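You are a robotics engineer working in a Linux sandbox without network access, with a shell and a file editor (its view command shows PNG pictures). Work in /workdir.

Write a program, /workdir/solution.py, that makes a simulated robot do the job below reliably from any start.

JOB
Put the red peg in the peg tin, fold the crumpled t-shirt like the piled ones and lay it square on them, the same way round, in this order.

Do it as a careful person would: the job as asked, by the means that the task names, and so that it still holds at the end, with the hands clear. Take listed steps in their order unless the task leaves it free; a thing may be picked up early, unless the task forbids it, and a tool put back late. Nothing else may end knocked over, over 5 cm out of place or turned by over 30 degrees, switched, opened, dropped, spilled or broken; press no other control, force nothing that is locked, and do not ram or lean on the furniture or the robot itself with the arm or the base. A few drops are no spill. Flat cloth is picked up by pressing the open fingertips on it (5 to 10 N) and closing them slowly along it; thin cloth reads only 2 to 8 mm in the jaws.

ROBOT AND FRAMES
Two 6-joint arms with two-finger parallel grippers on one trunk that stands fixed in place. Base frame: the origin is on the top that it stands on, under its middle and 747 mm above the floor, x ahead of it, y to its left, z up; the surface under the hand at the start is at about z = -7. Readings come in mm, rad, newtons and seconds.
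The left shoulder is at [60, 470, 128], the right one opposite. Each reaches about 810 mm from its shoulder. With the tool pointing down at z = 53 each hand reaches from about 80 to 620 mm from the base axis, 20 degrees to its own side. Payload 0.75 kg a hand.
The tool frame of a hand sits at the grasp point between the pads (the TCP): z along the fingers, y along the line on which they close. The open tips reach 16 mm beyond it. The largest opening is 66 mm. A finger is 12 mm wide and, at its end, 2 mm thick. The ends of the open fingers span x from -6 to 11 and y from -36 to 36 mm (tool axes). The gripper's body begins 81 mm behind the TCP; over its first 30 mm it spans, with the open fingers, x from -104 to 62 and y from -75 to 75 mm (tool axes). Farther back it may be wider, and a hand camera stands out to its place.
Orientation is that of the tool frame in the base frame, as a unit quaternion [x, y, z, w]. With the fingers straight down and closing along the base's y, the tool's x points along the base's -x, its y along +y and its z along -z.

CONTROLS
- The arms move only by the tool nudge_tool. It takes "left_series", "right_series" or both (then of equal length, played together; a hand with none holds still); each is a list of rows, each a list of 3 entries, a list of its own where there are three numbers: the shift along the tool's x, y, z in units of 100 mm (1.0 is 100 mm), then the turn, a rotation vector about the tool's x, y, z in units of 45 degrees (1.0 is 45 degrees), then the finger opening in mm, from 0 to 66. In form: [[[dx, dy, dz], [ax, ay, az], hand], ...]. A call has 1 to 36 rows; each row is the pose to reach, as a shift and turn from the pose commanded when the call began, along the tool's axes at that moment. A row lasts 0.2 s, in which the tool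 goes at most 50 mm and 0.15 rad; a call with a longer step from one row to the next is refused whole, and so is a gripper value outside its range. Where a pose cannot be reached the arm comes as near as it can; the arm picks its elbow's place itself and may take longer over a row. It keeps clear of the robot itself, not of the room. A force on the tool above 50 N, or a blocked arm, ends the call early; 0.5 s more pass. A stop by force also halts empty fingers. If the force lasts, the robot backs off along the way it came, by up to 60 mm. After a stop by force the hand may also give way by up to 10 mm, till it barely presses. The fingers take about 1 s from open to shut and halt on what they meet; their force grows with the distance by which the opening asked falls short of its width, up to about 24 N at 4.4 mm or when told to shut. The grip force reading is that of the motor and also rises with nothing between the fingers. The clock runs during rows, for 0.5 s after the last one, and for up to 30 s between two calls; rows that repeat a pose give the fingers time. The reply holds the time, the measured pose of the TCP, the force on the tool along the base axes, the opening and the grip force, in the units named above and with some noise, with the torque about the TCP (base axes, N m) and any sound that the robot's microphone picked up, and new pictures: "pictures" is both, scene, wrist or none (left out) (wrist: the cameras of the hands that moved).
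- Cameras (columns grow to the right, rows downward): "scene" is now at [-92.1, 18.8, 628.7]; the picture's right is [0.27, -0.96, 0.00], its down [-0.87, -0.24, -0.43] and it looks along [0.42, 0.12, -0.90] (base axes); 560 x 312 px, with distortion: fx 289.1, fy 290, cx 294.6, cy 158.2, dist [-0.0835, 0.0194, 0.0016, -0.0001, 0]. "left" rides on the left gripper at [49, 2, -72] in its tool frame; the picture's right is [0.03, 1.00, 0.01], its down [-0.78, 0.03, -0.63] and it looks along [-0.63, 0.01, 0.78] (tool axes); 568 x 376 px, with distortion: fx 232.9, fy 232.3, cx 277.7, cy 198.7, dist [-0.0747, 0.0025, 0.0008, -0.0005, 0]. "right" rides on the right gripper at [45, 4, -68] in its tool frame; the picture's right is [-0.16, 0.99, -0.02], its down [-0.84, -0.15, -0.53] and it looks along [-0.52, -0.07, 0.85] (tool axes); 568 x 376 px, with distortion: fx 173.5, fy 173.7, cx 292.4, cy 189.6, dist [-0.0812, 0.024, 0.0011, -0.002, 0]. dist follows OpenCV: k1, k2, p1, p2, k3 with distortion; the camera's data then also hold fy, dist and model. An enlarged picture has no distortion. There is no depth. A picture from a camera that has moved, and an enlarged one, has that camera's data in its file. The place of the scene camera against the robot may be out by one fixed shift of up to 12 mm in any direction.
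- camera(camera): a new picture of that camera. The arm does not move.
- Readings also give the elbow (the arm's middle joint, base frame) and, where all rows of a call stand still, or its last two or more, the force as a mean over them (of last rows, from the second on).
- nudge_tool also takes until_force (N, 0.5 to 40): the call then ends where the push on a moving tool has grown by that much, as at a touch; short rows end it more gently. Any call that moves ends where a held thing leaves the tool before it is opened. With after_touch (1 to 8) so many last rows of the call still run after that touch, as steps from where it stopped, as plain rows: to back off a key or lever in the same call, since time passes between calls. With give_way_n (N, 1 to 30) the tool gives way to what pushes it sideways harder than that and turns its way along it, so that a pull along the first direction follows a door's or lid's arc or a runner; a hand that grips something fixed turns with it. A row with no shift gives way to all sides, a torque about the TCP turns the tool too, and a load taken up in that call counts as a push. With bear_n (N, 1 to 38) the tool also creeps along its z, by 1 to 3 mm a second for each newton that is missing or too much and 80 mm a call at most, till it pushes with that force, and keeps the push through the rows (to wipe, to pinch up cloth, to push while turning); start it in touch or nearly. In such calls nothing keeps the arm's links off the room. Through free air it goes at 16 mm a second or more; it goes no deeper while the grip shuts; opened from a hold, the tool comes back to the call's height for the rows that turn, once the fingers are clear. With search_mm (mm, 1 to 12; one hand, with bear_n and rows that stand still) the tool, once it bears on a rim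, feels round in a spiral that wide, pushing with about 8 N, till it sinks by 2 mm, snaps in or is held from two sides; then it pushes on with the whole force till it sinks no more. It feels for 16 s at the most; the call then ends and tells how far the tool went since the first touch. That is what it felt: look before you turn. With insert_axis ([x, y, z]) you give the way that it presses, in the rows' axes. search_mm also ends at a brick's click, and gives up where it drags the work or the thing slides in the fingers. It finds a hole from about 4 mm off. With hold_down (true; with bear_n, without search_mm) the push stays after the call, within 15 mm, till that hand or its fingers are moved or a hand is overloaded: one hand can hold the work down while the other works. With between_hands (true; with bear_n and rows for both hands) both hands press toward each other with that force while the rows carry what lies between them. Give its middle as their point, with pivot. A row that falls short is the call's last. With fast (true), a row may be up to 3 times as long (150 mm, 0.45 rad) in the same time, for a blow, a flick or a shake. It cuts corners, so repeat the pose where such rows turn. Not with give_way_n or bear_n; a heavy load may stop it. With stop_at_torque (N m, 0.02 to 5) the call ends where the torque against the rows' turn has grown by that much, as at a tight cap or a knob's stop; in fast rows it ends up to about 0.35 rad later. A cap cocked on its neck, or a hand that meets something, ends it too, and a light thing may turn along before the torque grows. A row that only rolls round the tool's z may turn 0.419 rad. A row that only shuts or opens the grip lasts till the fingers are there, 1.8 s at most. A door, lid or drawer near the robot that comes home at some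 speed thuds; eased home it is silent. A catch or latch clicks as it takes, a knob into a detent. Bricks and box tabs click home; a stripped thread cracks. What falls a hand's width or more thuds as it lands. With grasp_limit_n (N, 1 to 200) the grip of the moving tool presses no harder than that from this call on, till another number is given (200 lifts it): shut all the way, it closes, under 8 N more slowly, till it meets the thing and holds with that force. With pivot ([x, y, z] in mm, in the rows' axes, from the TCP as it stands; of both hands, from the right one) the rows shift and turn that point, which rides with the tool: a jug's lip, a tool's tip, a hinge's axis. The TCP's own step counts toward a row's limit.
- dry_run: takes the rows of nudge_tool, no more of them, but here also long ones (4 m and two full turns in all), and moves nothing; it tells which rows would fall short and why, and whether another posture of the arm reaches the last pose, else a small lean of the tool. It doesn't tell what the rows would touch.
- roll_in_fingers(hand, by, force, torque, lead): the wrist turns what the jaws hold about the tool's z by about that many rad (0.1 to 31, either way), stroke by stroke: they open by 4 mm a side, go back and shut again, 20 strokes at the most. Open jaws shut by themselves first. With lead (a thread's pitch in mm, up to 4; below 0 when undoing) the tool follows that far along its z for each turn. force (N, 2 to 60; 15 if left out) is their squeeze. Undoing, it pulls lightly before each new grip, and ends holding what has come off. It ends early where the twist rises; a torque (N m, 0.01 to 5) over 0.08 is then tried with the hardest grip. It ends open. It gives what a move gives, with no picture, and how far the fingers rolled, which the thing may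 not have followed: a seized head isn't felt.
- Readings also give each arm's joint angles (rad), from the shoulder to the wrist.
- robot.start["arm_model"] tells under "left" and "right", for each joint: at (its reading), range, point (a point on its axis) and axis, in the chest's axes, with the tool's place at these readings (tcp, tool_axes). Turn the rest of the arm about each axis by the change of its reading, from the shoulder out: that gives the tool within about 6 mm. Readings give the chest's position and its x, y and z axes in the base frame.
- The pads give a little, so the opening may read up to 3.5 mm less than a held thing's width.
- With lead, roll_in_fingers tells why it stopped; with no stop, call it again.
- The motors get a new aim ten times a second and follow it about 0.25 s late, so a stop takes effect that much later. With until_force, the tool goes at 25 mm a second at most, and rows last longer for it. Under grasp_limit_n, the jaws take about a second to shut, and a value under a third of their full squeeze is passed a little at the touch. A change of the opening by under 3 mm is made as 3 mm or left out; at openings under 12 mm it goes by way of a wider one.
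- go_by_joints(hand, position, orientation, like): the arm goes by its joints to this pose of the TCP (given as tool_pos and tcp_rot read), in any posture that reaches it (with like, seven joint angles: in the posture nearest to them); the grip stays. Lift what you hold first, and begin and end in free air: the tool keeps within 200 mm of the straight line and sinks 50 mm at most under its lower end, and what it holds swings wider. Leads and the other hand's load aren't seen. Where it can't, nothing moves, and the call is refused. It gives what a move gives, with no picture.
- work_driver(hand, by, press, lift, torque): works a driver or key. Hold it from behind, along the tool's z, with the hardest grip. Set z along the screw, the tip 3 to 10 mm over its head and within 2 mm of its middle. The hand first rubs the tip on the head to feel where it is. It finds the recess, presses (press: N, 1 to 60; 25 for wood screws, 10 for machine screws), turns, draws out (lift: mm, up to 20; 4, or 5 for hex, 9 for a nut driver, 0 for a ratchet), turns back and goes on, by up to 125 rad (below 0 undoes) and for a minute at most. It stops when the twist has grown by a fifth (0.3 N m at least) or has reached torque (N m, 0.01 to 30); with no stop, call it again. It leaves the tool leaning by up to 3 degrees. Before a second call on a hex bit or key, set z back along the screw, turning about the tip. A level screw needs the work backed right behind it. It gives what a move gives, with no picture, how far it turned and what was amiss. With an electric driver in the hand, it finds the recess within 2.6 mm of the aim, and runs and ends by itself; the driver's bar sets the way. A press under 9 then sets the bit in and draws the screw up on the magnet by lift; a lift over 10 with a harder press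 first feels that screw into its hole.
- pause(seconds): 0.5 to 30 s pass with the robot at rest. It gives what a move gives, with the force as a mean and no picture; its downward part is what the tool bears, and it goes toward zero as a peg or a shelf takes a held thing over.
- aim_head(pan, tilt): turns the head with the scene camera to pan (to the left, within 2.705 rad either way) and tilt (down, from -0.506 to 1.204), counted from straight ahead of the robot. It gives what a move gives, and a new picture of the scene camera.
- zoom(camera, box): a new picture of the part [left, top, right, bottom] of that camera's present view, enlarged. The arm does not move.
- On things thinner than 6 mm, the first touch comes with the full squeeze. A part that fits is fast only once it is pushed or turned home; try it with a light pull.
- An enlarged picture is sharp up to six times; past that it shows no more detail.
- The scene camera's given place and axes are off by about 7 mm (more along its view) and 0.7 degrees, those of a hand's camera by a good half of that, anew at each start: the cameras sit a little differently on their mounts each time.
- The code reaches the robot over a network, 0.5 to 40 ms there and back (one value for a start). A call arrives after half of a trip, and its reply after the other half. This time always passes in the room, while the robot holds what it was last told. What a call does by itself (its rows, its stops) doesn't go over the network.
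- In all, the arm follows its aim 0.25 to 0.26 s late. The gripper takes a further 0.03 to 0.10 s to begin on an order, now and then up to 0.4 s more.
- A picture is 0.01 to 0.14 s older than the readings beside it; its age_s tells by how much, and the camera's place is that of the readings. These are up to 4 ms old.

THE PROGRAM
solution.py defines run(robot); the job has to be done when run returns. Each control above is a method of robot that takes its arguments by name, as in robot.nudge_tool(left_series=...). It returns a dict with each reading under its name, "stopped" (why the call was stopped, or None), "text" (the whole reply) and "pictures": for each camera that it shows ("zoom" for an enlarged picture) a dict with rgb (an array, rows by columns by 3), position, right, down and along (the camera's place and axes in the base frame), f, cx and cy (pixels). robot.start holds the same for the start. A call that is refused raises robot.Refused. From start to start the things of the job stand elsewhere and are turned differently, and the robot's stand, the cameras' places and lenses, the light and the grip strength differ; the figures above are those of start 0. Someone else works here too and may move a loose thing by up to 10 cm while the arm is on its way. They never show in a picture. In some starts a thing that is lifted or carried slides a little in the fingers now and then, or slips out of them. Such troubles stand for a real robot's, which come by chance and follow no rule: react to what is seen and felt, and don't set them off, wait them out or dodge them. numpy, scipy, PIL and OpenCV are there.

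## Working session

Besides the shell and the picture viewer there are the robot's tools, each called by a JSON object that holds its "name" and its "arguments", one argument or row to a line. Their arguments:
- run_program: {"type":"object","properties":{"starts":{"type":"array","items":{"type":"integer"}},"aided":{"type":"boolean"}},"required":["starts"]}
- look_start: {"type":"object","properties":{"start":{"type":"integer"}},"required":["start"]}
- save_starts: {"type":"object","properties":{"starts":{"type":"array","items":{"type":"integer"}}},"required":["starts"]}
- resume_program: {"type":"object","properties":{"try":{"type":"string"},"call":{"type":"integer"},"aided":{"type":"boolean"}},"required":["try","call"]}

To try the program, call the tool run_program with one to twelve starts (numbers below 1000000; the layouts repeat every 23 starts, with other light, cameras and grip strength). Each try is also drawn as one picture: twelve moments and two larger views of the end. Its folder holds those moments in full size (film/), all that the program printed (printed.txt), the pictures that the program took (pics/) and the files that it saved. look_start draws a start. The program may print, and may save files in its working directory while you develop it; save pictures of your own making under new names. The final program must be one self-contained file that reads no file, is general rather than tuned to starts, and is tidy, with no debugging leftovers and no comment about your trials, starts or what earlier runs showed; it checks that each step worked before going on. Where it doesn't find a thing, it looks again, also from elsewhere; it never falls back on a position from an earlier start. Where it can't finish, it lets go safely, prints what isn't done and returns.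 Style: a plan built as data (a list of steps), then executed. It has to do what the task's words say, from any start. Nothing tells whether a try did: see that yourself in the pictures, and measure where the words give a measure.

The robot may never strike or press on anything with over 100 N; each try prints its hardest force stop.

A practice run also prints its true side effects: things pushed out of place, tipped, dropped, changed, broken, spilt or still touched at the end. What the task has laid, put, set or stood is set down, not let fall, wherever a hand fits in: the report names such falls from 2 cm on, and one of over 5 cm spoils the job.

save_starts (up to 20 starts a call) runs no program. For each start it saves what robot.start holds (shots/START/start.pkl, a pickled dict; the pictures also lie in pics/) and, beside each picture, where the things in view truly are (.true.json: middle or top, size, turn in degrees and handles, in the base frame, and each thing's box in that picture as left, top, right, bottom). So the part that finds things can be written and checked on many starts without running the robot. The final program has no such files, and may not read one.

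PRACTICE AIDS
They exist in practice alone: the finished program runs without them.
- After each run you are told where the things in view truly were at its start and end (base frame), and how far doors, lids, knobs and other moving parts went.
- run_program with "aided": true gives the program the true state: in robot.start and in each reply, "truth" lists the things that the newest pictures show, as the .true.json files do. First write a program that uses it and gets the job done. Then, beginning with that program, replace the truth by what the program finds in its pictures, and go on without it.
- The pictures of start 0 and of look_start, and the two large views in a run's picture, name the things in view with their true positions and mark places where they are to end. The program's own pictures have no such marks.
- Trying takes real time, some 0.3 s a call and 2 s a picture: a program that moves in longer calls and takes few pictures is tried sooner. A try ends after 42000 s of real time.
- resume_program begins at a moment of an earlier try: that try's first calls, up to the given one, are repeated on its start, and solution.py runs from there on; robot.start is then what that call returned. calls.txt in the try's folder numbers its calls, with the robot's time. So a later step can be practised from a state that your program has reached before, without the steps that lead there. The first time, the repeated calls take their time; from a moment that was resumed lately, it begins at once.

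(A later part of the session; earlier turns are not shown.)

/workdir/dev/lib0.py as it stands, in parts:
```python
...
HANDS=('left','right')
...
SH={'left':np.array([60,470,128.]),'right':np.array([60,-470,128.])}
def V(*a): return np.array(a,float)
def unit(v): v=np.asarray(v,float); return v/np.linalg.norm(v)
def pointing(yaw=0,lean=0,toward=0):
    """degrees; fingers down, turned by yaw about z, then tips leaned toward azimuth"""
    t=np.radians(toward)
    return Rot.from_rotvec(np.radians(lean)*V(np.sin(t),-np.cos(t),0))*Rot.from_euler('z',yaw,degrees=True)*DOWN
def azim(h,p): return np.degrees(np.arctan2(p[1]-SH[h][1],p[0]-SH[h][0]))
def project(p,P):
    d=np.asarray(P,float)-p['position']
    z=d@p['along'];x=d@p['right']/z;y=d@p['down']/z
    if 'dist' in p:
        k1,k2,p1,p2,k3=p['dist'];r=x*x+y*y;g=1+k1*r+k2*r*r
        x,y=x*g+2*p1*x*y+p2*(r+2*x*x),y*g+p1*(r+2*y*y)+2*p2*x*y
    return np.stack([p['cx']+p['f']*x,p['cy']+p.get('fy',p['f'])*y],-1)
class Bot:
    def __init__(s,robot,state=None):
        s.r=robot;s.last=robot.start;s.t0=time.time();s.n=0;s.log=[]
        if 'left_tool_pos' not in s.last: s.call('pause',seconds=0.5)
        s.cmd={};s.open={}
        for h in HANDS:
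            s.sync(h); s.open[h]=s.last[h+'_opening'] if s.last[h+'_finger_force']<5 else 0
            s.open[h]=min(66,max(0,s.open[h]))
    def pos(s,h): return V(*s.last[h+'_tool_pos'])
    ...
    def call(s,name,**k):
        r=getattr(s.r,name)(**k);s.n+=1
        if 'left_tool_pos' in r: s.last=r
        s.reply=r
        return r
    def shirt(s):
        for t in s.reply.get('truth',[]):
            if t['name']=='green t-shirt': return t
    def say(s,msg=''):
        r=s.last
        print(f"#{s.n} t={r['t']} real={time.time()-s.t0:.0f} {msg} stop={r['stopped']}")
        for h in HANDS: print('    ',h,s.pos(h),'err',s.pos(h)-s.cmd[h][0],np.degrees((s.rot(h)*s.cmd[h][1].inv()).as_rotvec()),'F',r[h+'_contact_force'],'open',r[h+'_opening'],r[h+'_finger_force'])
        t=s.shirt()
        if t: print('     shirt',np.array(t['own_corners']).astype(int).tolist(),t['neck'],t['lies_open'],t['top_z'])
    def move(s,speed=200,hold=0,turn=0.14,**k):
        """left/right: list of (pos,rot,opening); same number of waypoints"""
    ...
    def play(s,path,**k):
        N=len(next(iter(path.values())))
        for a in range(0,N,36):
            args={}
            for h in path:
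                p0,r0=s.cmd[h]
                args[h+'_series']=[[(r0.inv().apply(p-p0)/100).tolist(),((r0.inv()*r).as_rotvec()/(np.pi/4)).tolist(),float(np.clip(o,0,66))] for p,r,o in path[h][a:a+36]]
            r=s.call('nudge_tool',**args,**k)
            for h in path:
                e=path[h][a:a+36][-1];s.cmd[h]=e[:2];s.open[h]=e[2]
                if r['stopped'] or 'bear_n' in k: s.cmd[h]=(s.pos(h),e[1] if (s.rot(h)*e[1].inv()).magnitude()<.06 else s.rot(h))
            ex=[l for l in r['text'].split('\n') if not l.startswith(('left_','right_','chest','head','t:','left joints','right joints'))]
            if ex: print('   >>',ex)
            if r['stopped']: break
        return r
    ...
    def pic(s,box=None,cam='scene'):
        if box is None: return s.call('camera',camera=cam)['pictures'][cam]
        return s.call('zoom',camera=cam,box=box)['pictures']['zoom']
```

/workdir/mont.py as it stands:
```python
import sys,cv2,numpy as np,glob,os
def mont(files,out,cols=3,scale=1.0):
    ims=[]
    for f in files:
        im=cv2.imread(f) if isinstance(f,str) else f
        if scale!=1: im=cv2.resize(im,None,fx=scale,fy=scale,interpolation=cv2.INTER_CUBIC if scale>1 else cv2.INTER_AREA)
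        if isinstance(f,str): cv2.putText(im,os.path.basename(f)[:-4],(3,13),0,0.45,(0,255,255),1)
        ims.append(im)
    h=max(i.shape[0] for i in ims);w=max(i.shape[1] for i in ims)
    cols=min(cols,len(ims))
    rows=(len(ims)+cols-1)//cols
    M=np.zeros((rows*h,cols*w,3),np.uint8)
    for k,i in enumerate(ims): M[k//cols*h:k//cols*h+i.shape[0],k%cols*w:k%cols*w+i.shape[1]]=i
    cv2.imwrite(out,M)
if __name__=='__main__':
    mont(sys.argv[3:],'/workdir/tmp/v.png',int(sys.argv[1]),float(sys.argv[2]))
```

View /workdir/tmp/v.png

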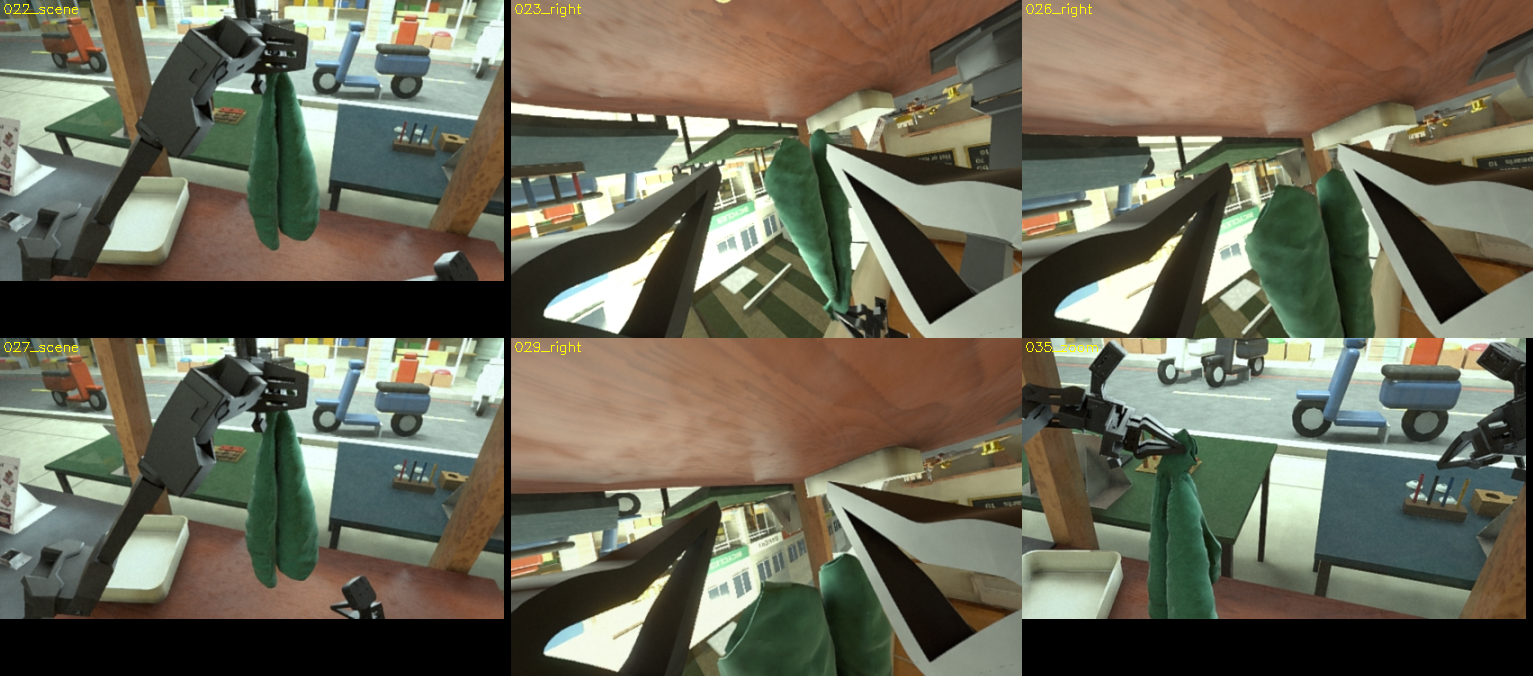

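```bash
cd /workdir; cat > tmp/k.py <<'E'
import pickle,numpy as np,sys
sys.path.insert(0,'dev')
from lib0 import *
np.set_printoptions(precision=3)
def joints(h,p,R,a=305.9,b=300.,c=199.7):
    z=R.apply([0,0,1]);w=p-c*z-SH[h]
    r=np.hypot(w[0],w[1]);d=np.linalg.norm(w);out=V(w[0]/r,w[1]/r,0);side=V(-out[1],out[0],0)
    el=np.arctan2(w[2],r)+np.arccos(np.clip((a*a+d*d-b*b)/(2*a*d),-1,1))
    e=a*(np.cos(el)*out+V(0,0,np.sin(el)));f=unit(w-e)
    ax=np.cross(f,z);s=np.sign(ax@side);bend=s*np.arccos(f@z);ax=unit(ax)*s
    roll=np.arctan2(np.cross(side,ax)@f,side@ax)
    y=R.apply([0,1,0]);spin=np.arctan2(np.cross(ax,y)@z,ax@y)
    return d,e+SH[h],roll,bend,spin
for i in [0,3,7,12]:
    d=pickle.load(open(f'shots/{i}/start.pkl','rb'))
    for h in HANDS:
        m=d['arm_model'][h];P=np.array(m['point'])
        print(P[1],np.linalg.norm(P[3]-P[1]).round(1),np.linalg.norm(P[5]-P[3]).round(1),np.linalg.norm(m['tcp']-P[5]).round(1),d['chest position'])
        print('   ',d[h+'_joint angles'],d[h+'_elbow'],np.hstack(joints(h,V(*d[h+'_tool_pos']),Rot.from_quat(d[h+'_tcp_rot']))))
# top views
ims=[]
for i in [3,13,18,1,10,19]:
    d=pickle.load(open(f'shots/{i}/start.pkl','rb'));p=d['pictures']['scene']
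    X,Y=np.meshgrid(np.arange(750,-250,-2.5),np.arange(800,-650,-2.5),indexing='ij')
    uv=project(p,np.stack([X,Y,X*0-4],-1)).astype(np.float32)
    im=cv2.remap(p['rgb'],uv[...,0],uv[...,1],1)[:,:,::-1].copy()
    for x in range(-200,800,100):
        for y in range(-600,800,100): cv2.circle(im,(int((800-y)/2.5),int((750-x)/2.5)),2 if x*y==0 else 1,(255,255,0),-1)
    ims.append(im)
import mont; mont.mont(ims,'tmp/v2.png',3)
E
PYTHONPATH=. python3 tmp/k.py
```

```text
Traceback (most recent call last):
  File "/workdir/tmp/k.py", line 3, in <module>
    from lib0 import *
  File "/workdir/dev/lib0.py", line 1, in <module>
    import numpy as np, cv2, pickle, time, os, json
ModuleNotFoundError: No module named 'cv2'
```

View /workdir/tmp/v2.png

```text
The path /workdir/tmp/v2.png does not exist. Please provide a valid path.
```

```bash
cd /workdir; sed -i "s/sys.path.insert(0,'dev')/sys.path[:0]=['dev','.']/" tmp/k.py; python3 tmp/k.py
```

```text
[ 60. 470.   0.] 305.9 300.1 199.7 [0.0, -0.2, 127.9]
    [0.688, 0.052, 0.0, 1.532, 0.002, 1.578, 0.682] [117.8, 422.1, 424.9] [475.466 117.826 422.383 424.587  -0.001   1.577  -0.685]
[  60. -470.    0.] 305.9 300.0 199.8 [0.0, -0.2, 127.9]
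    [0.916, 0.353, 0.0, 0.984, 0.002, 1.827, 0.908] [157.1, -344.1, 388.9] [ 559.479  157.082 -343.434  389.019    0.       1.828    0.908]
[ 60. 470.   0.] 305.9 300.1 199.7 [0.1, -0.1, 127.9]
    [0.716, 0.155, 0.0, 1.403, 0.0, 1.606, 0.712] [138.9, 400.9, 414.7] [498.88  139.317 401.107 415.293   0.      1.605  -0.711]
[  60. -470.    0.] 305.9 299.9 199.8 [0.1, -0.1, 127.9]
    [1.073, 0.431, 0.0, 0.84, 0.002, 1.895, 1.063] [146.1, -312.1, 376.0] [ 574.624  145.41  -312.357  375.848    0.001    1.893    1.065]
[ 60. 470.   0.] 305.9 300.0 199.7 [-0.0, -0.1, 128.1]
    [0.855, -0.044, 0.0, 1.429, 0.0, 1.777, 0.852] [91.0, 434.9, 430.0] [494.29   90.459 434.985 430.359  -0.      1.777  -0.853]
[  60. -470.    0.] 305.9 300.0 199.7 [-0.0, -0.1, 128.1]
    [0.979, 0.74, 0.0, 0.445, 0.002, 1.983, 0.97] [197.0, -266.0, 310.0] [ 600.86   196.774 -266.368  310.76     0.       1.977    0.971]
[ 60. 470.   0.] 305.9 300.1 199.8 [0.0, -0.2, 128.1]
    [0.688, 0.056, 0.0, 1.421, 0.0, 1.688, 0.684] [118.9, 421.0, 424.1] [495.776 118.889 421.523 424.238  -0.001   1.687  -0.685]
[  60. -470.    0.] 305.9 300.0 199.8 [0.0, -0.2, 128.1]
    [1.105, 0.621, 0.0, 0.658, 0.002, 1.888, 1.096] [160.1, -270.8, 336.9] [ 589.643  159.981 -270.935  337.646    0.001    1.887    1.098]
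```

View /workdir/tmp/v2.png

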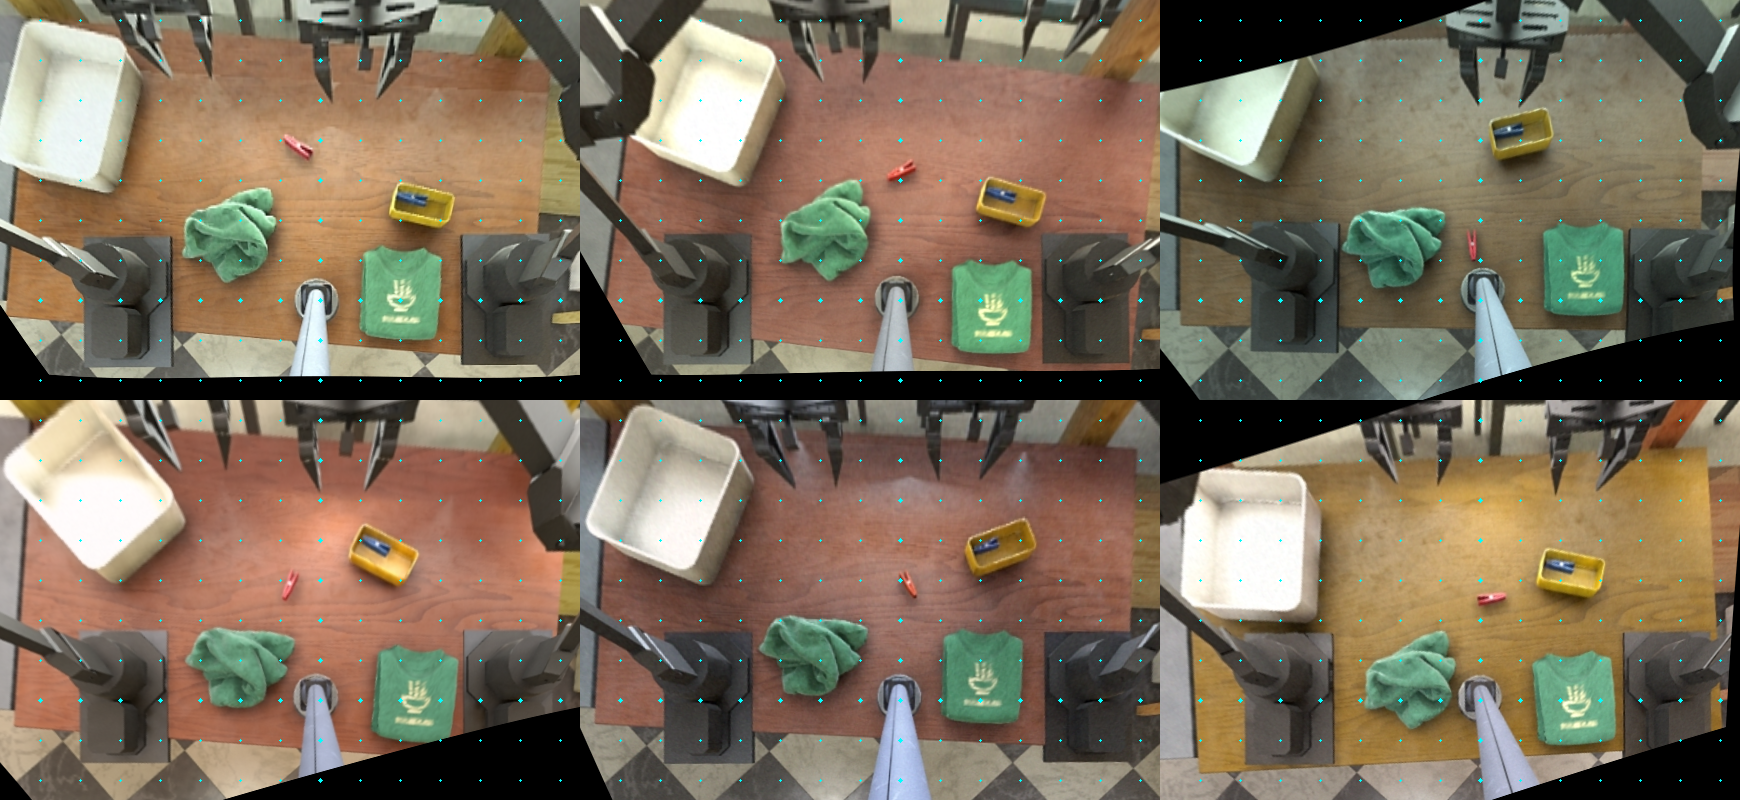

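```bash
cd /workdir; python3 - <<'E'
s=open('dev/lib0.py').read()
s=s.replace("class Bot:",'''def joints(h,p,R,a=305.9,b=300.,c=199.7):
    z=R.apply([0,0,1]);w=V(*p)-c*z-SH[h]
    r=np.hypot(w[0],w[1]);d=np.linalg.norm(w);out=V(w[0]/r,w[1]/r,0);side=V(-out[1],out[0],0)
    el=np.arctan2(w[2],r)+np.arccos(np.clip((a*a+d*d-b*b)/(2*a*d),-1,1))
    e=a*(np.cos(el)*out+V(0,0,np.sin(el)));f=unit(w-e)
    ax=np.cross(f,z);s=np.sign(ax@side);bend=s*np.arccos(f@z);ax=unit(ax)*s
    roll=np.arctan2(np.cross(side,ax)@f,side@ax)
    y=R.apply([0,1,0]);spin=np.arctan2(np.cross(ax,y)@z,ax@y)
    return d,roll,bend,spin
def inplane(h,p,lean=None,spin=0):
    a=azim(h,p)
    if lean is None:
        lean=0
        while lean<90 and joints(h,p,pointing(a+spin,lean,a))[0]>580: lean+=2
    return V(*p),pointing(a+spin,lean,a)
class Bot:''')
s=s.replace("""        N=len(next(iter(path.values())))
""","""        N=len(next(iter(path.values())))
        for h in path:
            J=np.array([joints(h,p,r) for p,r,o in path[h]])
            if J[:,0].max()>600 or J[:,2].max()>2.15 or np.abs(J[:,3]).max()>3: print('   !! reach',h,J.max(0),J.min(0))
""")
s=s.replace("if r['stopped'] or 'bear_n' in k:","if r['stopped'] or 'bear_n' in k or 'out of reach' in r['text']:")
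open('dev/lib0.py','w').write(s)
E
cat > dev/e3.py <<'E'
def run(robot):
    b=Bot(robot)
    b.move(left=((400,80,590),pointing(-15,85,-15)),right=((230,-90,170),pointing(50,80,50),66));b.say('turned')
    p=V(*b.shirt()['own_corners'][2])+V(0,0,5)
    R=pointing(50,80,50);z=R.apply([0,0,1])
    b.move(right=(p-70*z,R));b.say('pre');b.pic(cam='right');b.pic([230,170,410,290])
    p=V(*b.shirt()['own_corners'][2])+V(0,0,10)
    b.move(right=(p+5*z,R),speed=120);b.say('at');b.pic(cam='right')
    b.move(right=(None,None,0));b.say('shut');b.pic(cam='right')
    b.move(left=inplane('left',(400,190,450),60),right=inplane('right',(400,-190,450),60));b.say('spread');b.pic();b.pic([180,30,480,250])
E
cat dev/lib0.py dev/e3.py > solution.py
```

```text
(no output)
```

{"name": "resume_program", "arguments": {
  "try": "005_start0",
  "call": 16,
  "aided": true
}}

```text
start 0: the program ran to its end; ended at 34 s after 11 calls; force stops 0; side effects: ft shirt is still touched; picture: runs/008_start0/film.png
truly, at the start (base frame, mm): red peg middle [97.0, -36.0, 1.0], turned 22.0 degrees; peg tin top [259.0, -184.0, -3.0], turned -94.0 degrees; green t-shirt middle [123.0, 217.0, 18.0], its own corners (two of the hem, then the upper outer ends) [[137.0, 205.0, -6.0], [124.0, 270.0, -6.0], [116.0, 312.0, -2.0], [160.0, 126.0, -6.0]], the middle of its top edge [161.0, 325.0, -6.0], 24% lying open; blue peg middle [279.0, -161.0, 5.0], turned -94.0 degrees; peg tin middle [259.0, -184.0, 10.0], turned -94.0 degrees; washing basket middle [462.0, 547.0, 30.0], turned 11.0 degrees; folded green t-shirt middle [36.0, -235.0, 24.0], turned -93.0 degrees; folded green t-shirt middle [47.0, -231.0, 3.0], turned -95.0 degrees
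truly, at the end (base frame, mm): green t-shirt middle [391.0, 206.0, 216.0], its own corners (two of the hem, then the upper outer ends) [[474.0, 186.0, 167.0], [340.0, 177.0, 2.0], [348.0, 251.0, 11.0], [409.0, 183.0, 428.0]], the middle of its top edge [439.0, 225.0, 229.0], 11% lying open
   !! reach left [605.2   1.    1.2  -0. ] [548.8   0.    0.7  -0.6]
   >> ['left hand out of reach, approached as far as the arm can: row 11 (row 11: the arm is stretched; short by 3.0 mm and 0.035 rad)']
#1 t=26.8 real=31 turned stop=None
     left [403.6  77.2 590.3] err [0. 0. 0.] [-0.1  0.  -1.3] F [-0.9, 3.1, -3.1] open 4.1 23.9
     right [231.6 -92.9 172.1] err [0. 0. 0.] [-0.8 -0.5 -0.1] F [0.2, -1.7, 3.6] open 66.0 0.0
     shirt [[478, 101, 302], [389, 11, 139], [348, 86, 142], [421, 70, 570]] [437.0, 118.0, 363.0] 0.11 613.0
#2 t=28.1 real=42 pre stop=None
     left [403.4  78.1 591.4] err [-0.2  0.9  1.1] [-0.4  0.  -1.3] F [0.7, 4.6, -2.4] open 4.1 24.1
     right [297.4  33.6 156.1] err [-6.3  0.4 -3.1] [-0.9 -0.4  0.5] F [-2.1, -8.4, 0.9] open 66.0 0.1
     shirt [[480, 100, 306], [389, 12, 144], [349, 85, 146], [421, 72, 574]] [437.0, 118.0, 367.0] 0.11 617.0
#5 t=29.4 real=56 at stop=None
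     left [403.4  78.2 591.4] err [-0.2  1.   1.1] [-0.4  0.  -1.3] F [-0.4, 4.0, -2.5] open 4.1 23.6
     right [347.5  89.4 148.5] err [-3.7  0.6 -6.6] [-0.9 -0.2  0.4] F [-3.6, -9.6, 0.8] open 66.0 0.0
     shirt [[482, 100, 307], [390, 15, 144], [363, 106, 145], [421, 72, 574]] [441.0, 118.0, 368.0] 0.11 617.0
#7 t=31.0 real=69 shut stop=None
     left [403.4  78.1 591.4] err [-0.2  0.9  1.1] [-0.4  0.  -1.1] F [0.1, 3.6, -1.8] open 4.1 24.0
     right [348.5  90.8 149.3] err [-2.7  2.  -5.8] [-0.9 -0.3  0.3] F [-3.3, -6.3, 3.6] open 0.0 18.9
     shirt [[482, 101, 307], [387, 8, 145], [351, 76, 145], [421, 72, 574]] [436.0, 119.0, 367.0] 0.11 617.0
#9 t=33.8 real=94 spread stop=None
     left [403.9 187.5 447.6] err [ 3.9 -2.5 -2.4] [-0.2  0.  -1.2] F [4.7, -6.1, 6.1] open 4.1 24.0
     right [ 398.5 -183.1  437.6] err [ -1.5   6.9 -12.4] [-0.7  0.9  0.3] F [-0.3, 1.1, -5.5] open 0.0 19.2
     shirt [[474, 186, 167], [340, 177, 2], [348, 251, 11], [409, 183, 428]] [439.0, 225.0, 229.0] 0.11 470.0
```

```bash
cd /workdir; python3 mont.py 3 0.9 $(ls runs/008_start0/pics/*.png | tail -6)
```

```text
(no output)
```

View /workdir/tmp/v.png

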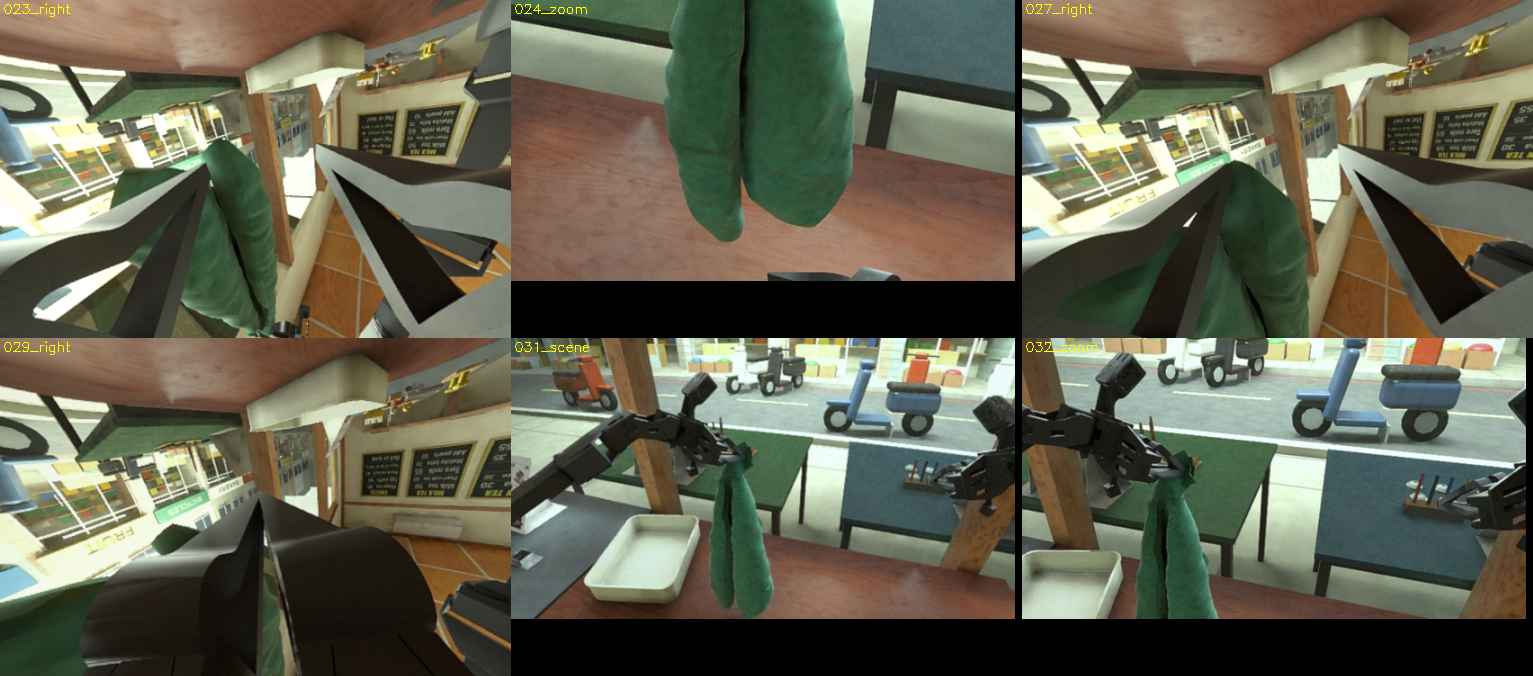

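```bash
cd /workdir; cat > dev/e3.py <<'E'
def run(robot):
    b=Bot(robot)
    R=pointing(50,80,50);z=R.apply([0,0,1]);y=R.apply([0,1,0])
    p=V(349,85,146)-18*y+8*z
    b.move(right=[(p-40*z-V(0,0,30),R),(p-V(0,0,25),R),(p+V(0,0,22),R)]);b.say('at');b.pic(cam='right')
    b.move(right=(None,None,0));b.say('shut');b.pic(cam='right')
    b.move(left=inplane('left',(400,190,450),60),right=inplane('right',(400,-190,450),60));b.say('spread');b.pic();b.pic([180,30,480,250])
E
cat dev/lib0.py dev/e3.py > solution.py
```

```text
(no output)
```

{"name": "resume_program", "arguments": {
  "try": "008_start0",
  "call": 18,
  "aided": true
}}

```text
start 0: the program ran to its end; ended at 38 s after 7 calls; force stops 0; side effects: ft shirt is still touched; picture: runs/009_start0/film.png
truly, at the start (base frame, mm): red peg middle [97.0, -36.0, 1.0], turned 22.0 degrees; peg tin top [259.0, -184.0, -3.0], turned -94.0 degrees; green t-shirt middle [123.0, 217.0, 18.0], its own corners (two of the hem, then the upper outer ends) [[137.0, 205.0, -6.0], [124.0, 270.0, -6.0], [116.0, 312.0, -2.0], [160.0, 126.0, -6.0]], the middle of its top edge [161.0, 325.0, -6.0], 24% lying open; blue peg middle [279.0, -161.0, 5.0], turned -94.0 degrees; peg tin middle [259.0, -184.0, 10.0], turned -94.0 degrees; washing basket middle [462.0, 547.0, 30.0], turned 11.0 degrees; folded green t-shirt middle [36.0, -235.0, 24.0], turned -93.0 degrees; folded green t-shirt middle [47.0, -231.0, 3.0], turned -95.0 degrees
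truly, at the end (base frame, mm): green t-shirt middle [398.0, 23.0, 338.0], its own corners (two of the hem, then the upper outer ends) [[393.0, 176.0, 155.0], [403.0, -120.0, 136.0], [397.0, -191.0, 439.0], [407.0, 183.0, 428.0]], the middle of its top edge [388.0, 17.0, 339.0], 16% lying open
#1 t=29.6 real=14 at stop=None
     left [403.3  78.5 591.3] err [0.  0.1 0. ] [0. 0. 0.] F [0.2, 3.6, -1.8] open 4.1 23.7
     right [372.3  80.5 147.8] err [  4.4   1.  -18.8] [-1.3  0.8 -0.2] F [0.2, 0.2, -5.6] open 66.0 0.0
     shirt [[478, 100, 306], [389, 21, 156], [345, 91, 146], [421, 72, 574]] [437.0, 118.0, 368.0] 0.11 617.0
#3 t=35.2 real=74 shut stop=None
     left [403.3  78.4 591.3] err [0. 0. 0.] [ 0.  -0.   0.2] F [0.0, 3.4, -1.8] open 4.1 24.5
     right [373.   80.3 148.7] err [  5.1   0.8 -17.9] [-1.1  1.2 -0.4] F [-0.1, -1.2, 0.2] open 1.2 1.6
     shirt [[478, 95, 305], [363, 37, 156], [350, 86, 149], [421, 72, 574]] [440.0, 115.0, 368.0] 0.11 617.0
#5 t=37.9 real=110 spread stop=None
     left [401.6 187.7 448.8] err [ 1.6 -2.3 -1.2] [ 0.1 -0.1  0.1] F [5.0, -6.4, 6.8] open 4.1 24.4
     right [ 404.7 -189.1  435.8] err [  4.7   0.9 -14.2] [ 0.   1.1 -0.2] F [-0.2, 1.1, -5.5] open 1.4 1.5
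     shirt [[395, 176, 155], [402, -120, 136], [397, -191, 439], [407, 183, 429]] [388.0, 17.0, 339.0] 0.16 471.0
```

```bash
cd /workdir; python3 mont.py 2 1 $(ls runs/009_start0/pics/*.png | tail -4)
```

```text
(no output)
```

View /workdir/tmp/v.png

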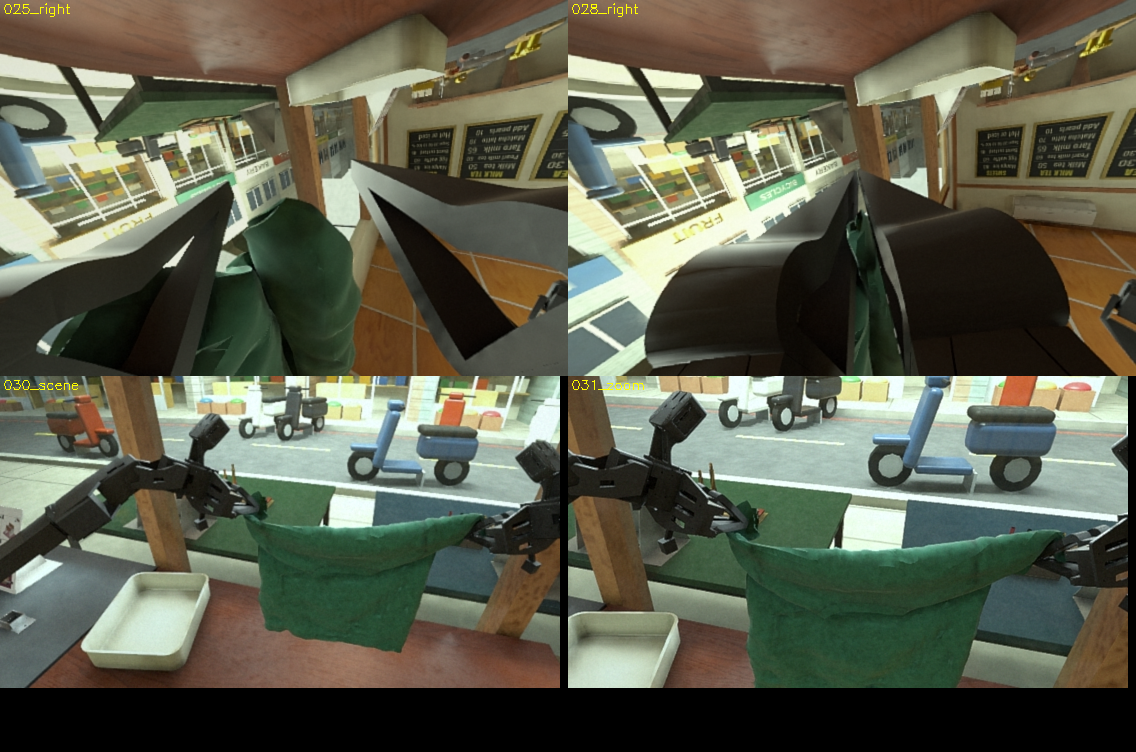

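```bash
cd /workdir; tail -8 runs/009_start0/calls.txt; cat >> dev/lib0.py <<'E'
def top(p,z=-5,x=(650,-150),y=(450,-400),s=1.25,name=None,pts=()):
    X,Y=np.meshgrid(np.arange(x[0],x[1],-s),np.arange(y[0],y[1],-s),indexing='ij')
    uv=project(p,np.stack([X,Y,X*0+z],-1)).astype(np.float32)
    im=cv2.remap(p['rgb'],uv[...,0],uv[...,1],cv2.INTER_CUBIC)[:,:,::-1].copy()
    for a in range(-200,800,100):
        for c in range(-600,800,100): cv2.circle(im,(int((y[0]-c)/s),int((x[0]-a)/s)),2 if a*c==0 else 1,(255,255,0),-1)
    for q in pts: cv2.circle(im,(int((y[0]-q[1])/s),int((x[0]-q[0])/s)),3,(0,0,255),-1)
    if name: cv2.imwrite(name,im)
    return im
def shot(b,name,box=[110,40,470,241]):
    p=b.pic(box);t=b.shirt()
    top(p,x=(650,30),y=(400,-250),name=f'top_{b.n:03d}_{name}.png',pts=t['own_corners']+[t['neck']] if t else ())
E
cat > dev/e3.py <<'E'
def run(robot):
    b=Bot(robot);b.open['right']=0
    def both(x,z,lean,y=90,w=192): return inplane('left',(x,y+w,z),lean),inplane('right',(x,y-w,z),lean)
    W=[both(230,400,45),both(200,310,40),both(290,190,40),both(390,90,40),both(500,25,40)]
    b.move(left=[w[0] for w in W],right=[w[1] for w in W]);b.say('laid')
    b.move(left=(None,None,40),right=(None,None,40));b.say('open')
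    b.move(left=[inplane('left',(480,330,100),40),inplane('left',(300,520,260),0)],right=[inplane('right',(480,-150,100),40),inplane('right',(300,-420,260),0)]);b.say('away')
    b.call('aim_head',pan=0.15,tilt=1.0);b.say()
    shot(b,'laid')
E
cat dev/lib0.py dev/e3.py > solution.py
```

```text
18 28.1 s nudge_tool
19 29.6 s nudge_tool
20 29.6 s camera
21 35.2 s nudge_tool
22 35.2 s camera
23 37.9 s nudge_tool
24 37.9 s camera
25 37.9 s zoom
```

{"name": "resume_program", "arguments": {
  "try": "009_start0",
  "call": 23,
  "aided": true
}}

```text
start 0: the program ran to its end; ended at 49 s after 5 calls; force stops 0; side effects: none; picture: runs/010_start0/film.png
truly, at the start (base frame, mm): red peg middle [97.0, -36.0, 1.0], turned 22.0 degrees; peg tin top [259.0, -184.0, -3.0], turned -94.0 degrees; green t-shirt middle [123.0, 217.0, 18.0], its own corners (two of the hem, then the upper outer ends) [[137.0, 205.0, -6.0], [124.0, 270.0, -6.0], [116.0, 312.0, -2.0], [160.0, 126.0, -6.0]], the middle of its top edge [161.0, 325.0, -6.0], 24% lying open; blue peg middle [279.0, -161.0, 5.0], turned -94.0 degrees; peg tin middle [259.0, -184.0, 10.0], turned -94.0 degrees; washing basket middle [462.0, 547.0, 30.0], turned 11.0 degrees; folded green t-shirt middle [36.0, -235.0, 24.0], turned -93.0 degrees; folded green t-shirt middle [47.0, -231.0, 3.0], turned -95.0 degrees
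truly, at the end (base frame, mm): red peg middle [97.0, -36.0, 1.0], turned 22.0 degrees; peg tin top [259.0, -184.0, -3.0], turned -94.0 degrees; green t-shirt middle [404.0, 117.0, 1.0], its own corners (two of the hem, then the upper outer ends) [[220.0, 275.0, -4.0], [223.0, -27.0, -5.0], [504.0, -113.0, 2.0], [503.0, 301.0, -6.0]], the middle of its top edge [396.0, 107.0, -1.0], 67% lying open; washing basket middle [462.0, 547.0, 30.0], turned 11.0 degrees; peg tin middle [259.0, -184.0, 10.0], turned -94.0 degrees; blue peg middle [279.0, -161.0, 5.0], turned -94.0 degrees; folded green t-shirt middle [36.0, -235.0, 24.0], turned -93.0 degrees; folded green t-shirt middle [47.0, -231.0, 3.0], turned -95.0 degrees
#1 t=42.6 real=43 laid stop=None
     left [494.8 281.   27.7] err [-5.2 -1.   2.7] [-0.2  0.4 -0.7] F [-8.0, 0.1, 3.2] open 4.1 23.9
     right [ 501.9 -101.5   38.5] err [ 1.9  0.5 13.5] [ 0.2 -0.6  0.1] F [-7.2, -6.9, 1.5] open 1.2 1.3
     shirt [[220, 275, -4], [223, -27, -5], [489, -97, 44], [497, 287, 5]] [395.0, 108.0, 0.0] 0.64 69.0
#2 t=45.0 real=62 open stop=None
     left [497.2 280.4  28.2] err [-2.8 -1.6  3.2] [-0.4 -0.1 -0.5] F [-4.8, 2.5, 2.4] open 40.1 0.0
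     right [501.8 -99.9  39. ] err [ 1.8  2.1 14. ] [ 0.9 -0.5 -0.2] F [2.9, 3.9, 0.3] open 40.3 0.1
     shirt [[220, 275, -4], [223, -27, -5], [485, -95, 14], [501, 297, -2]] [396.0, 107.0, -1.0] 0.66 41.0
#3 t=48.1 real=69 away stop=None
     left [301.2 520.7 254.8] err [ 1.2  0.7 -5.2] [-1.4  0.4 -0.4] F [-1.4, -1.8, -4.6] open 40.1 0.1
     right [ 299.1 -419.9  260. ] err [-0.9  0.1  0. ] [ 1.1 -0.2 -0.2] F [-1.1, 0.6, -4.9] open 40.3 0.1
     shirt [[220, 275, -4], [223, -27, -5], [504, -113, 2], [503, 301, -6]] [396.0, 107.0, -1.0] 0.67 33.0
#4 t=49.4 real=70  stop=None
     left [300.8 520.7 255.3] err [ 0.8  0.7 -4.7] [-1.4  0.5 -0.4] F [-1.1, -1.8, -6.1] open 40.1 0.1
     right [ 298.3 -420.2  260.8] err [-1.7 -0.2  0.8] [ 1.  -0.1 -0.1] F [-1.2, 1.6, -4.0] open 40.3 0.0
     shirt [[220, 275, -4], [223, -27, -5], [504, -113, 2], [503, 301, -6]] [396.0, 107.0, -1.0] 0.67 33.0
```

```bash
cd /workdir; python3 mont.py 2 1.4 $(ls runs/010_start0/pics/*.png | tail -1) runs/010_start0/top*
```

```text
(no output)
```

View /workdir/tmp/v.png

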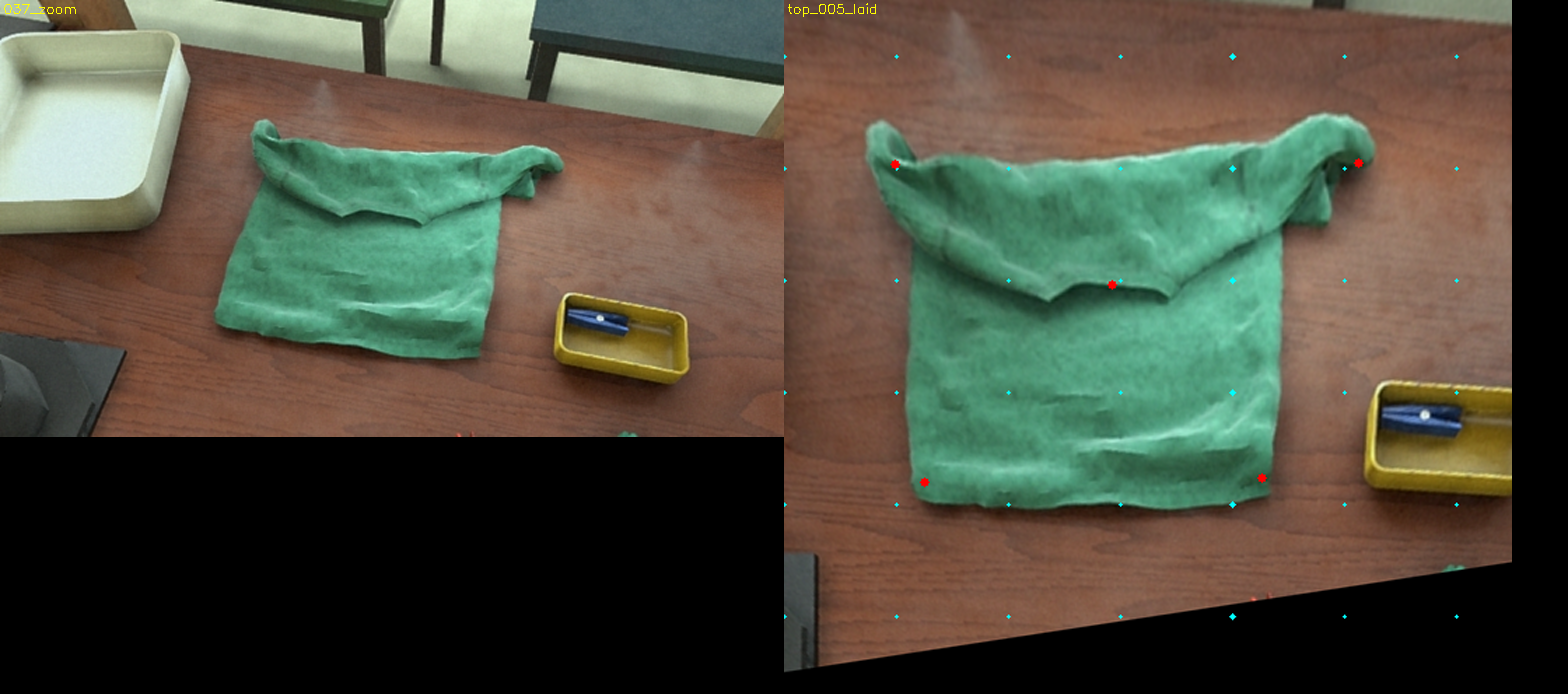

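```bash
cd /workdir; cat >> dev/lib0.py <<'E'
TZ=-7
def qpinch(b,targets,opening=36,depth=10,above=50):
    """targets: hand -> (xy, rot); tips at xy"""
    P={h:V(xy[0],xy[1],TZ)-16*R.apply([0,0,1]) for h,(xy,R) in targets.items()}
    b.move(**{h:[(P[h]+V(0,0,above+40),targets[h][1],opening),(P[h]+V(0,0,25),)] for h in P},speed=240);b.say('above')
    for h in P:
        e=b.pos(h)-b.cmd[h][0];b.cmd[h]=(b.cmd[h][0]+e,b.cmd[h][1])
    b.move(**{h:(P[h]-V(0,0,depth),) for h in P},speed=60);b.say('pressed')
    b.move(**{h:(None,None,0) for h in P});b.say('shut')
def park(b):
    b.move(left=[(b.cmd['left'][0]+V(0,0,90),),inplane('left',(300,520,260),0)],right=[(b.cmd['right'][0]+V(0,0,90),),inplane('right',(300,-420,260),0)],speed=240);b.say('away')
E
cat > dev/e3.py <<'E'
def run(robot):
    b=Bot(robot)
    qpinch(b,{'left':((226,268),pointing(-45,15,-45)),'right':((229,-20),pointing(55,15,55))})
    def both(x,z,lean,y=125,w=146): return (V(x,y+w,z),pointing(-50,lean,-50)),(V(x,y-w,z),pointing(60,lean,60))
    W=[both(260,250,30),both(240,480,62)]
    b.move(left=[w[0] for w in W],right=[w[1] for w in W]);b.say('up');b.pic()
    W=[both(110,480,62)]
    b.move(left=[w[0] for w in W],right=[w[1] for w in W]);b.say('back');b.pic()
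    W=[both(130,410,55),both(300,210,35),both(480,60,30),both(560,18,30)]
    b.move(left=[w[0] for w in W],right=[w[1] for w in W]);b.say('laid');b.pic()
    b.move(left=(None,None,30),right=(None,None,30));b.say('open')
    park(b)
    shot(b,'laid')
E
cat dev/lib0.py dev/e3.py > solution.py
```

```text
(no output)
```

{"name": "resume_program", "arguments": {
  "try": "010_start0",
  "call": 27,
  "aided": true
}}

```text
start 0: the program ran to its end; ended at 72 s after 12 calls; force stops 1, the hardest at 61 N; side effects: none; picture: runs/011_start0/film.png
truly, at the start (base frame, mm): red peg middle [97.0, -36.0, 1.0], turned 22.0 degrees; peg tin top [259.0, -184.0, -3.0], turned -94.0 degrees; green t-shirt middle [123.0, 217.0, 18.0], its own corners (two of the hem, then the upper outer ends) [[137.0, 205.0, -6.0], [124.0, 270.0, -6.0], [116.0, 312.0, -2.0], [160.0, 126.0, -6.0]], the middle of its top edge [161.0, 325.0, -6.0], 24% lying open; blue peg middle [279.0, -161.0, 5.0], turned -94.0 degrees; peg tin middle [259.0, -184.0, 10.0], turned -94.0 degrees; washing basket middle [462.0, 547.0, 30.0], turned 11.0 degrees; folded green t-shirt middle [36.0, -235.0, 24.0], turned -93.0 degrees; folded green t-shirt middle [47.0, -231.0, 3.0], turned -95.0 degrees
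truly, at the end (base frame, mm): red peg middle [97.0, -36.0, 1.0], turned 22.0 degrees; peg tin top [259.0, -184.0, -3.0], turned -94.0 degrees; green t-shirt middle [381.0, 120.0, -1.0], its own corners (two of the hem, then the upper outer ends) [[559.0, 274.0, 20.0], [543.0, -24.0, -2.0], [252.0, -17.0, 9.0], [253.0, 276.0, 17.0]], the middle of its top edge [186.0, 110.0, 0.0], 83% lying open; washing basket middle [462.0, 547.0, 30.0], turned 11.0 degrees; peg tin middle [259.0, -184.0, 10.0], turned -94.0 degrees; blue peg middle [279.0, -161.0, 5.0], turned -94.0 degrees; folded green t-shirt middle [36.0, -235.0, 24.0], turned -93.0 degrees; folded green t-shirt middle [47.0, -231.0, 3.0], turned -95.0 degrees
 [0.6, 0.2, 0.7] open 34.3 0.7
     shirt [[220, 275, -3], [222, -20, -7], [504, -113, 1], [503, 301, -6]] [396.0, 107.0, -1.0] 0.67 33.0
   >> ['stops so far: 1, the hardest at 61 N']
#3 t=59.3 real=76 shut stop=None
     left [227.1 273.5  10.2] err [-1.  -0.3 -0.1] [ 0.7 -1.7  0.7] F [-4.6, 3.3, 1.8] open 2.4 23.5
     right [233.  -19.9  13.2] err [-0.6 -0.9 -0.5] [ 0.8 -1.8 -0.2] F [-0.9, 0.7, -0.2] open 4.1 7.7
     shirt [[223, 277, 1], [224, -27, -7], [494, -118, 2], [503, 301, -6]] [395.0, 108.0, -1.0] 0.66 33.0
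   >> ['stops so far: 1, the hardest at 61 N']
#4 t=62.5 real=102 up stop=None
     left [226.4 267.6 474.7] err [-13.6  -3.4  -5.3] [ 1.5 -1.4  0.7] F [2.0, 3.4, -7.3] open 2.4 24.0
     right [225.1 -28.  468.2] err [-14.9  -7.  -11.8] [-1.  -1.3 -0.4] F [1.6, 0.7, -4.6] open 3.8 7.4
     shirt [[224, 264, 467], [231, -17, 441], [199, -5, 145], [233, 267, 140]] [244.0, 107.0, 70.0] 0.16 483.0
   >> ['stops so far: 1, the hardest at 61 N']
#6 t=63.8 real=111 back stop=None
     left [ 94.1 264.9 473.6] err [-15.9  -6.1  -6.4] [ 1.6 -3.   0.2] F [2.1, 0.4, -6.7] open 2.4 23.7
     right [ 89.6 -31.  475.6] err [-20.4 -10.   -4.4] [ 0.9 -2.2  0.2] F [0.9, -1.2, -0.8] open 3.8 7.6
     shirt [[91, 263, 459], [96, -19, 453], [55, -9, 157], [71, 271, 135]] [73.0, 79.0, 77.0] 0.16 489.0
   >> ['stops so far: 1, the hardest at 61 N']
#8 t=67.9 real=141 laid stop=None
     left [551.2 273.2  24.8] err [-8.8  2.2  6.8] [ 0.4 -0.7  0.5] F [-9.8, 1.3, 1.3] open 2.4 24.6
     right [555.  -24.4  26. ] err [-5.  -3.4  8. ] [ 0.6 -1.  -0.4] F [-14.5, -10.3, 1.1] open 3.8 7.3
     shirt [[553, 279, 17], [547, -27, -5], [252, -17, 9], [253, 276, 17]] [185.0, 110.0, -1.0] 0.81 26.0
   >> ['stops so far: 1, the hardest at 61 N']
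#10 t=69.0 real=150 open stop=None
     left [553.2 272.5  25.4] err [-6.8  1.5  7.4] [ 0.5 -0.8  0.3] F [-10.9, 1.1, 1.5] open 30.5 0.1
     right [555.8 -23.5  26.1] err [-4.2 -2.5  8.1] [ 0.8 -1.  -0.3] F [-11.4, -8.1, 1.3] open 29.8 0.1
     shirt [[557, 273, 21], [543, -24, -2], [252, -17, 9], [253, 276, 17]] [186.0, 110.0, 0.0] 0.83 28.0
   >> ['stops so far: 1, the hardest at 61 N']
#11 t=72.1 real=157 away stop=None
     left [290.6 516.3 254.5] err [-9.4 -3.7 -5.5] [-0.3 -0.8  0.1] F [1.3, 0.0, -5.4] open 30.5 0.0
     right [ 289.5 -422.4  256. ] err [-10.5  -2.4  -4. ] [ 2.  -2.  -0.3] F [5.2, 2.3, 3.6] open 29.8 0.1
     shirt [[559, 274, 20], [543, -24, -2], [252, -17, 9], [253, 276, 17]] [186.0, 110.0, 0.0] 0.83 27.0
```

```bash
cd /workdir; python3 mont.py 3 1 $(ls runs/011_start0/pics/*scene.png | tail -3); cp runs/011_start0/top* tmp/v2.png
```

```text
(no output)
```

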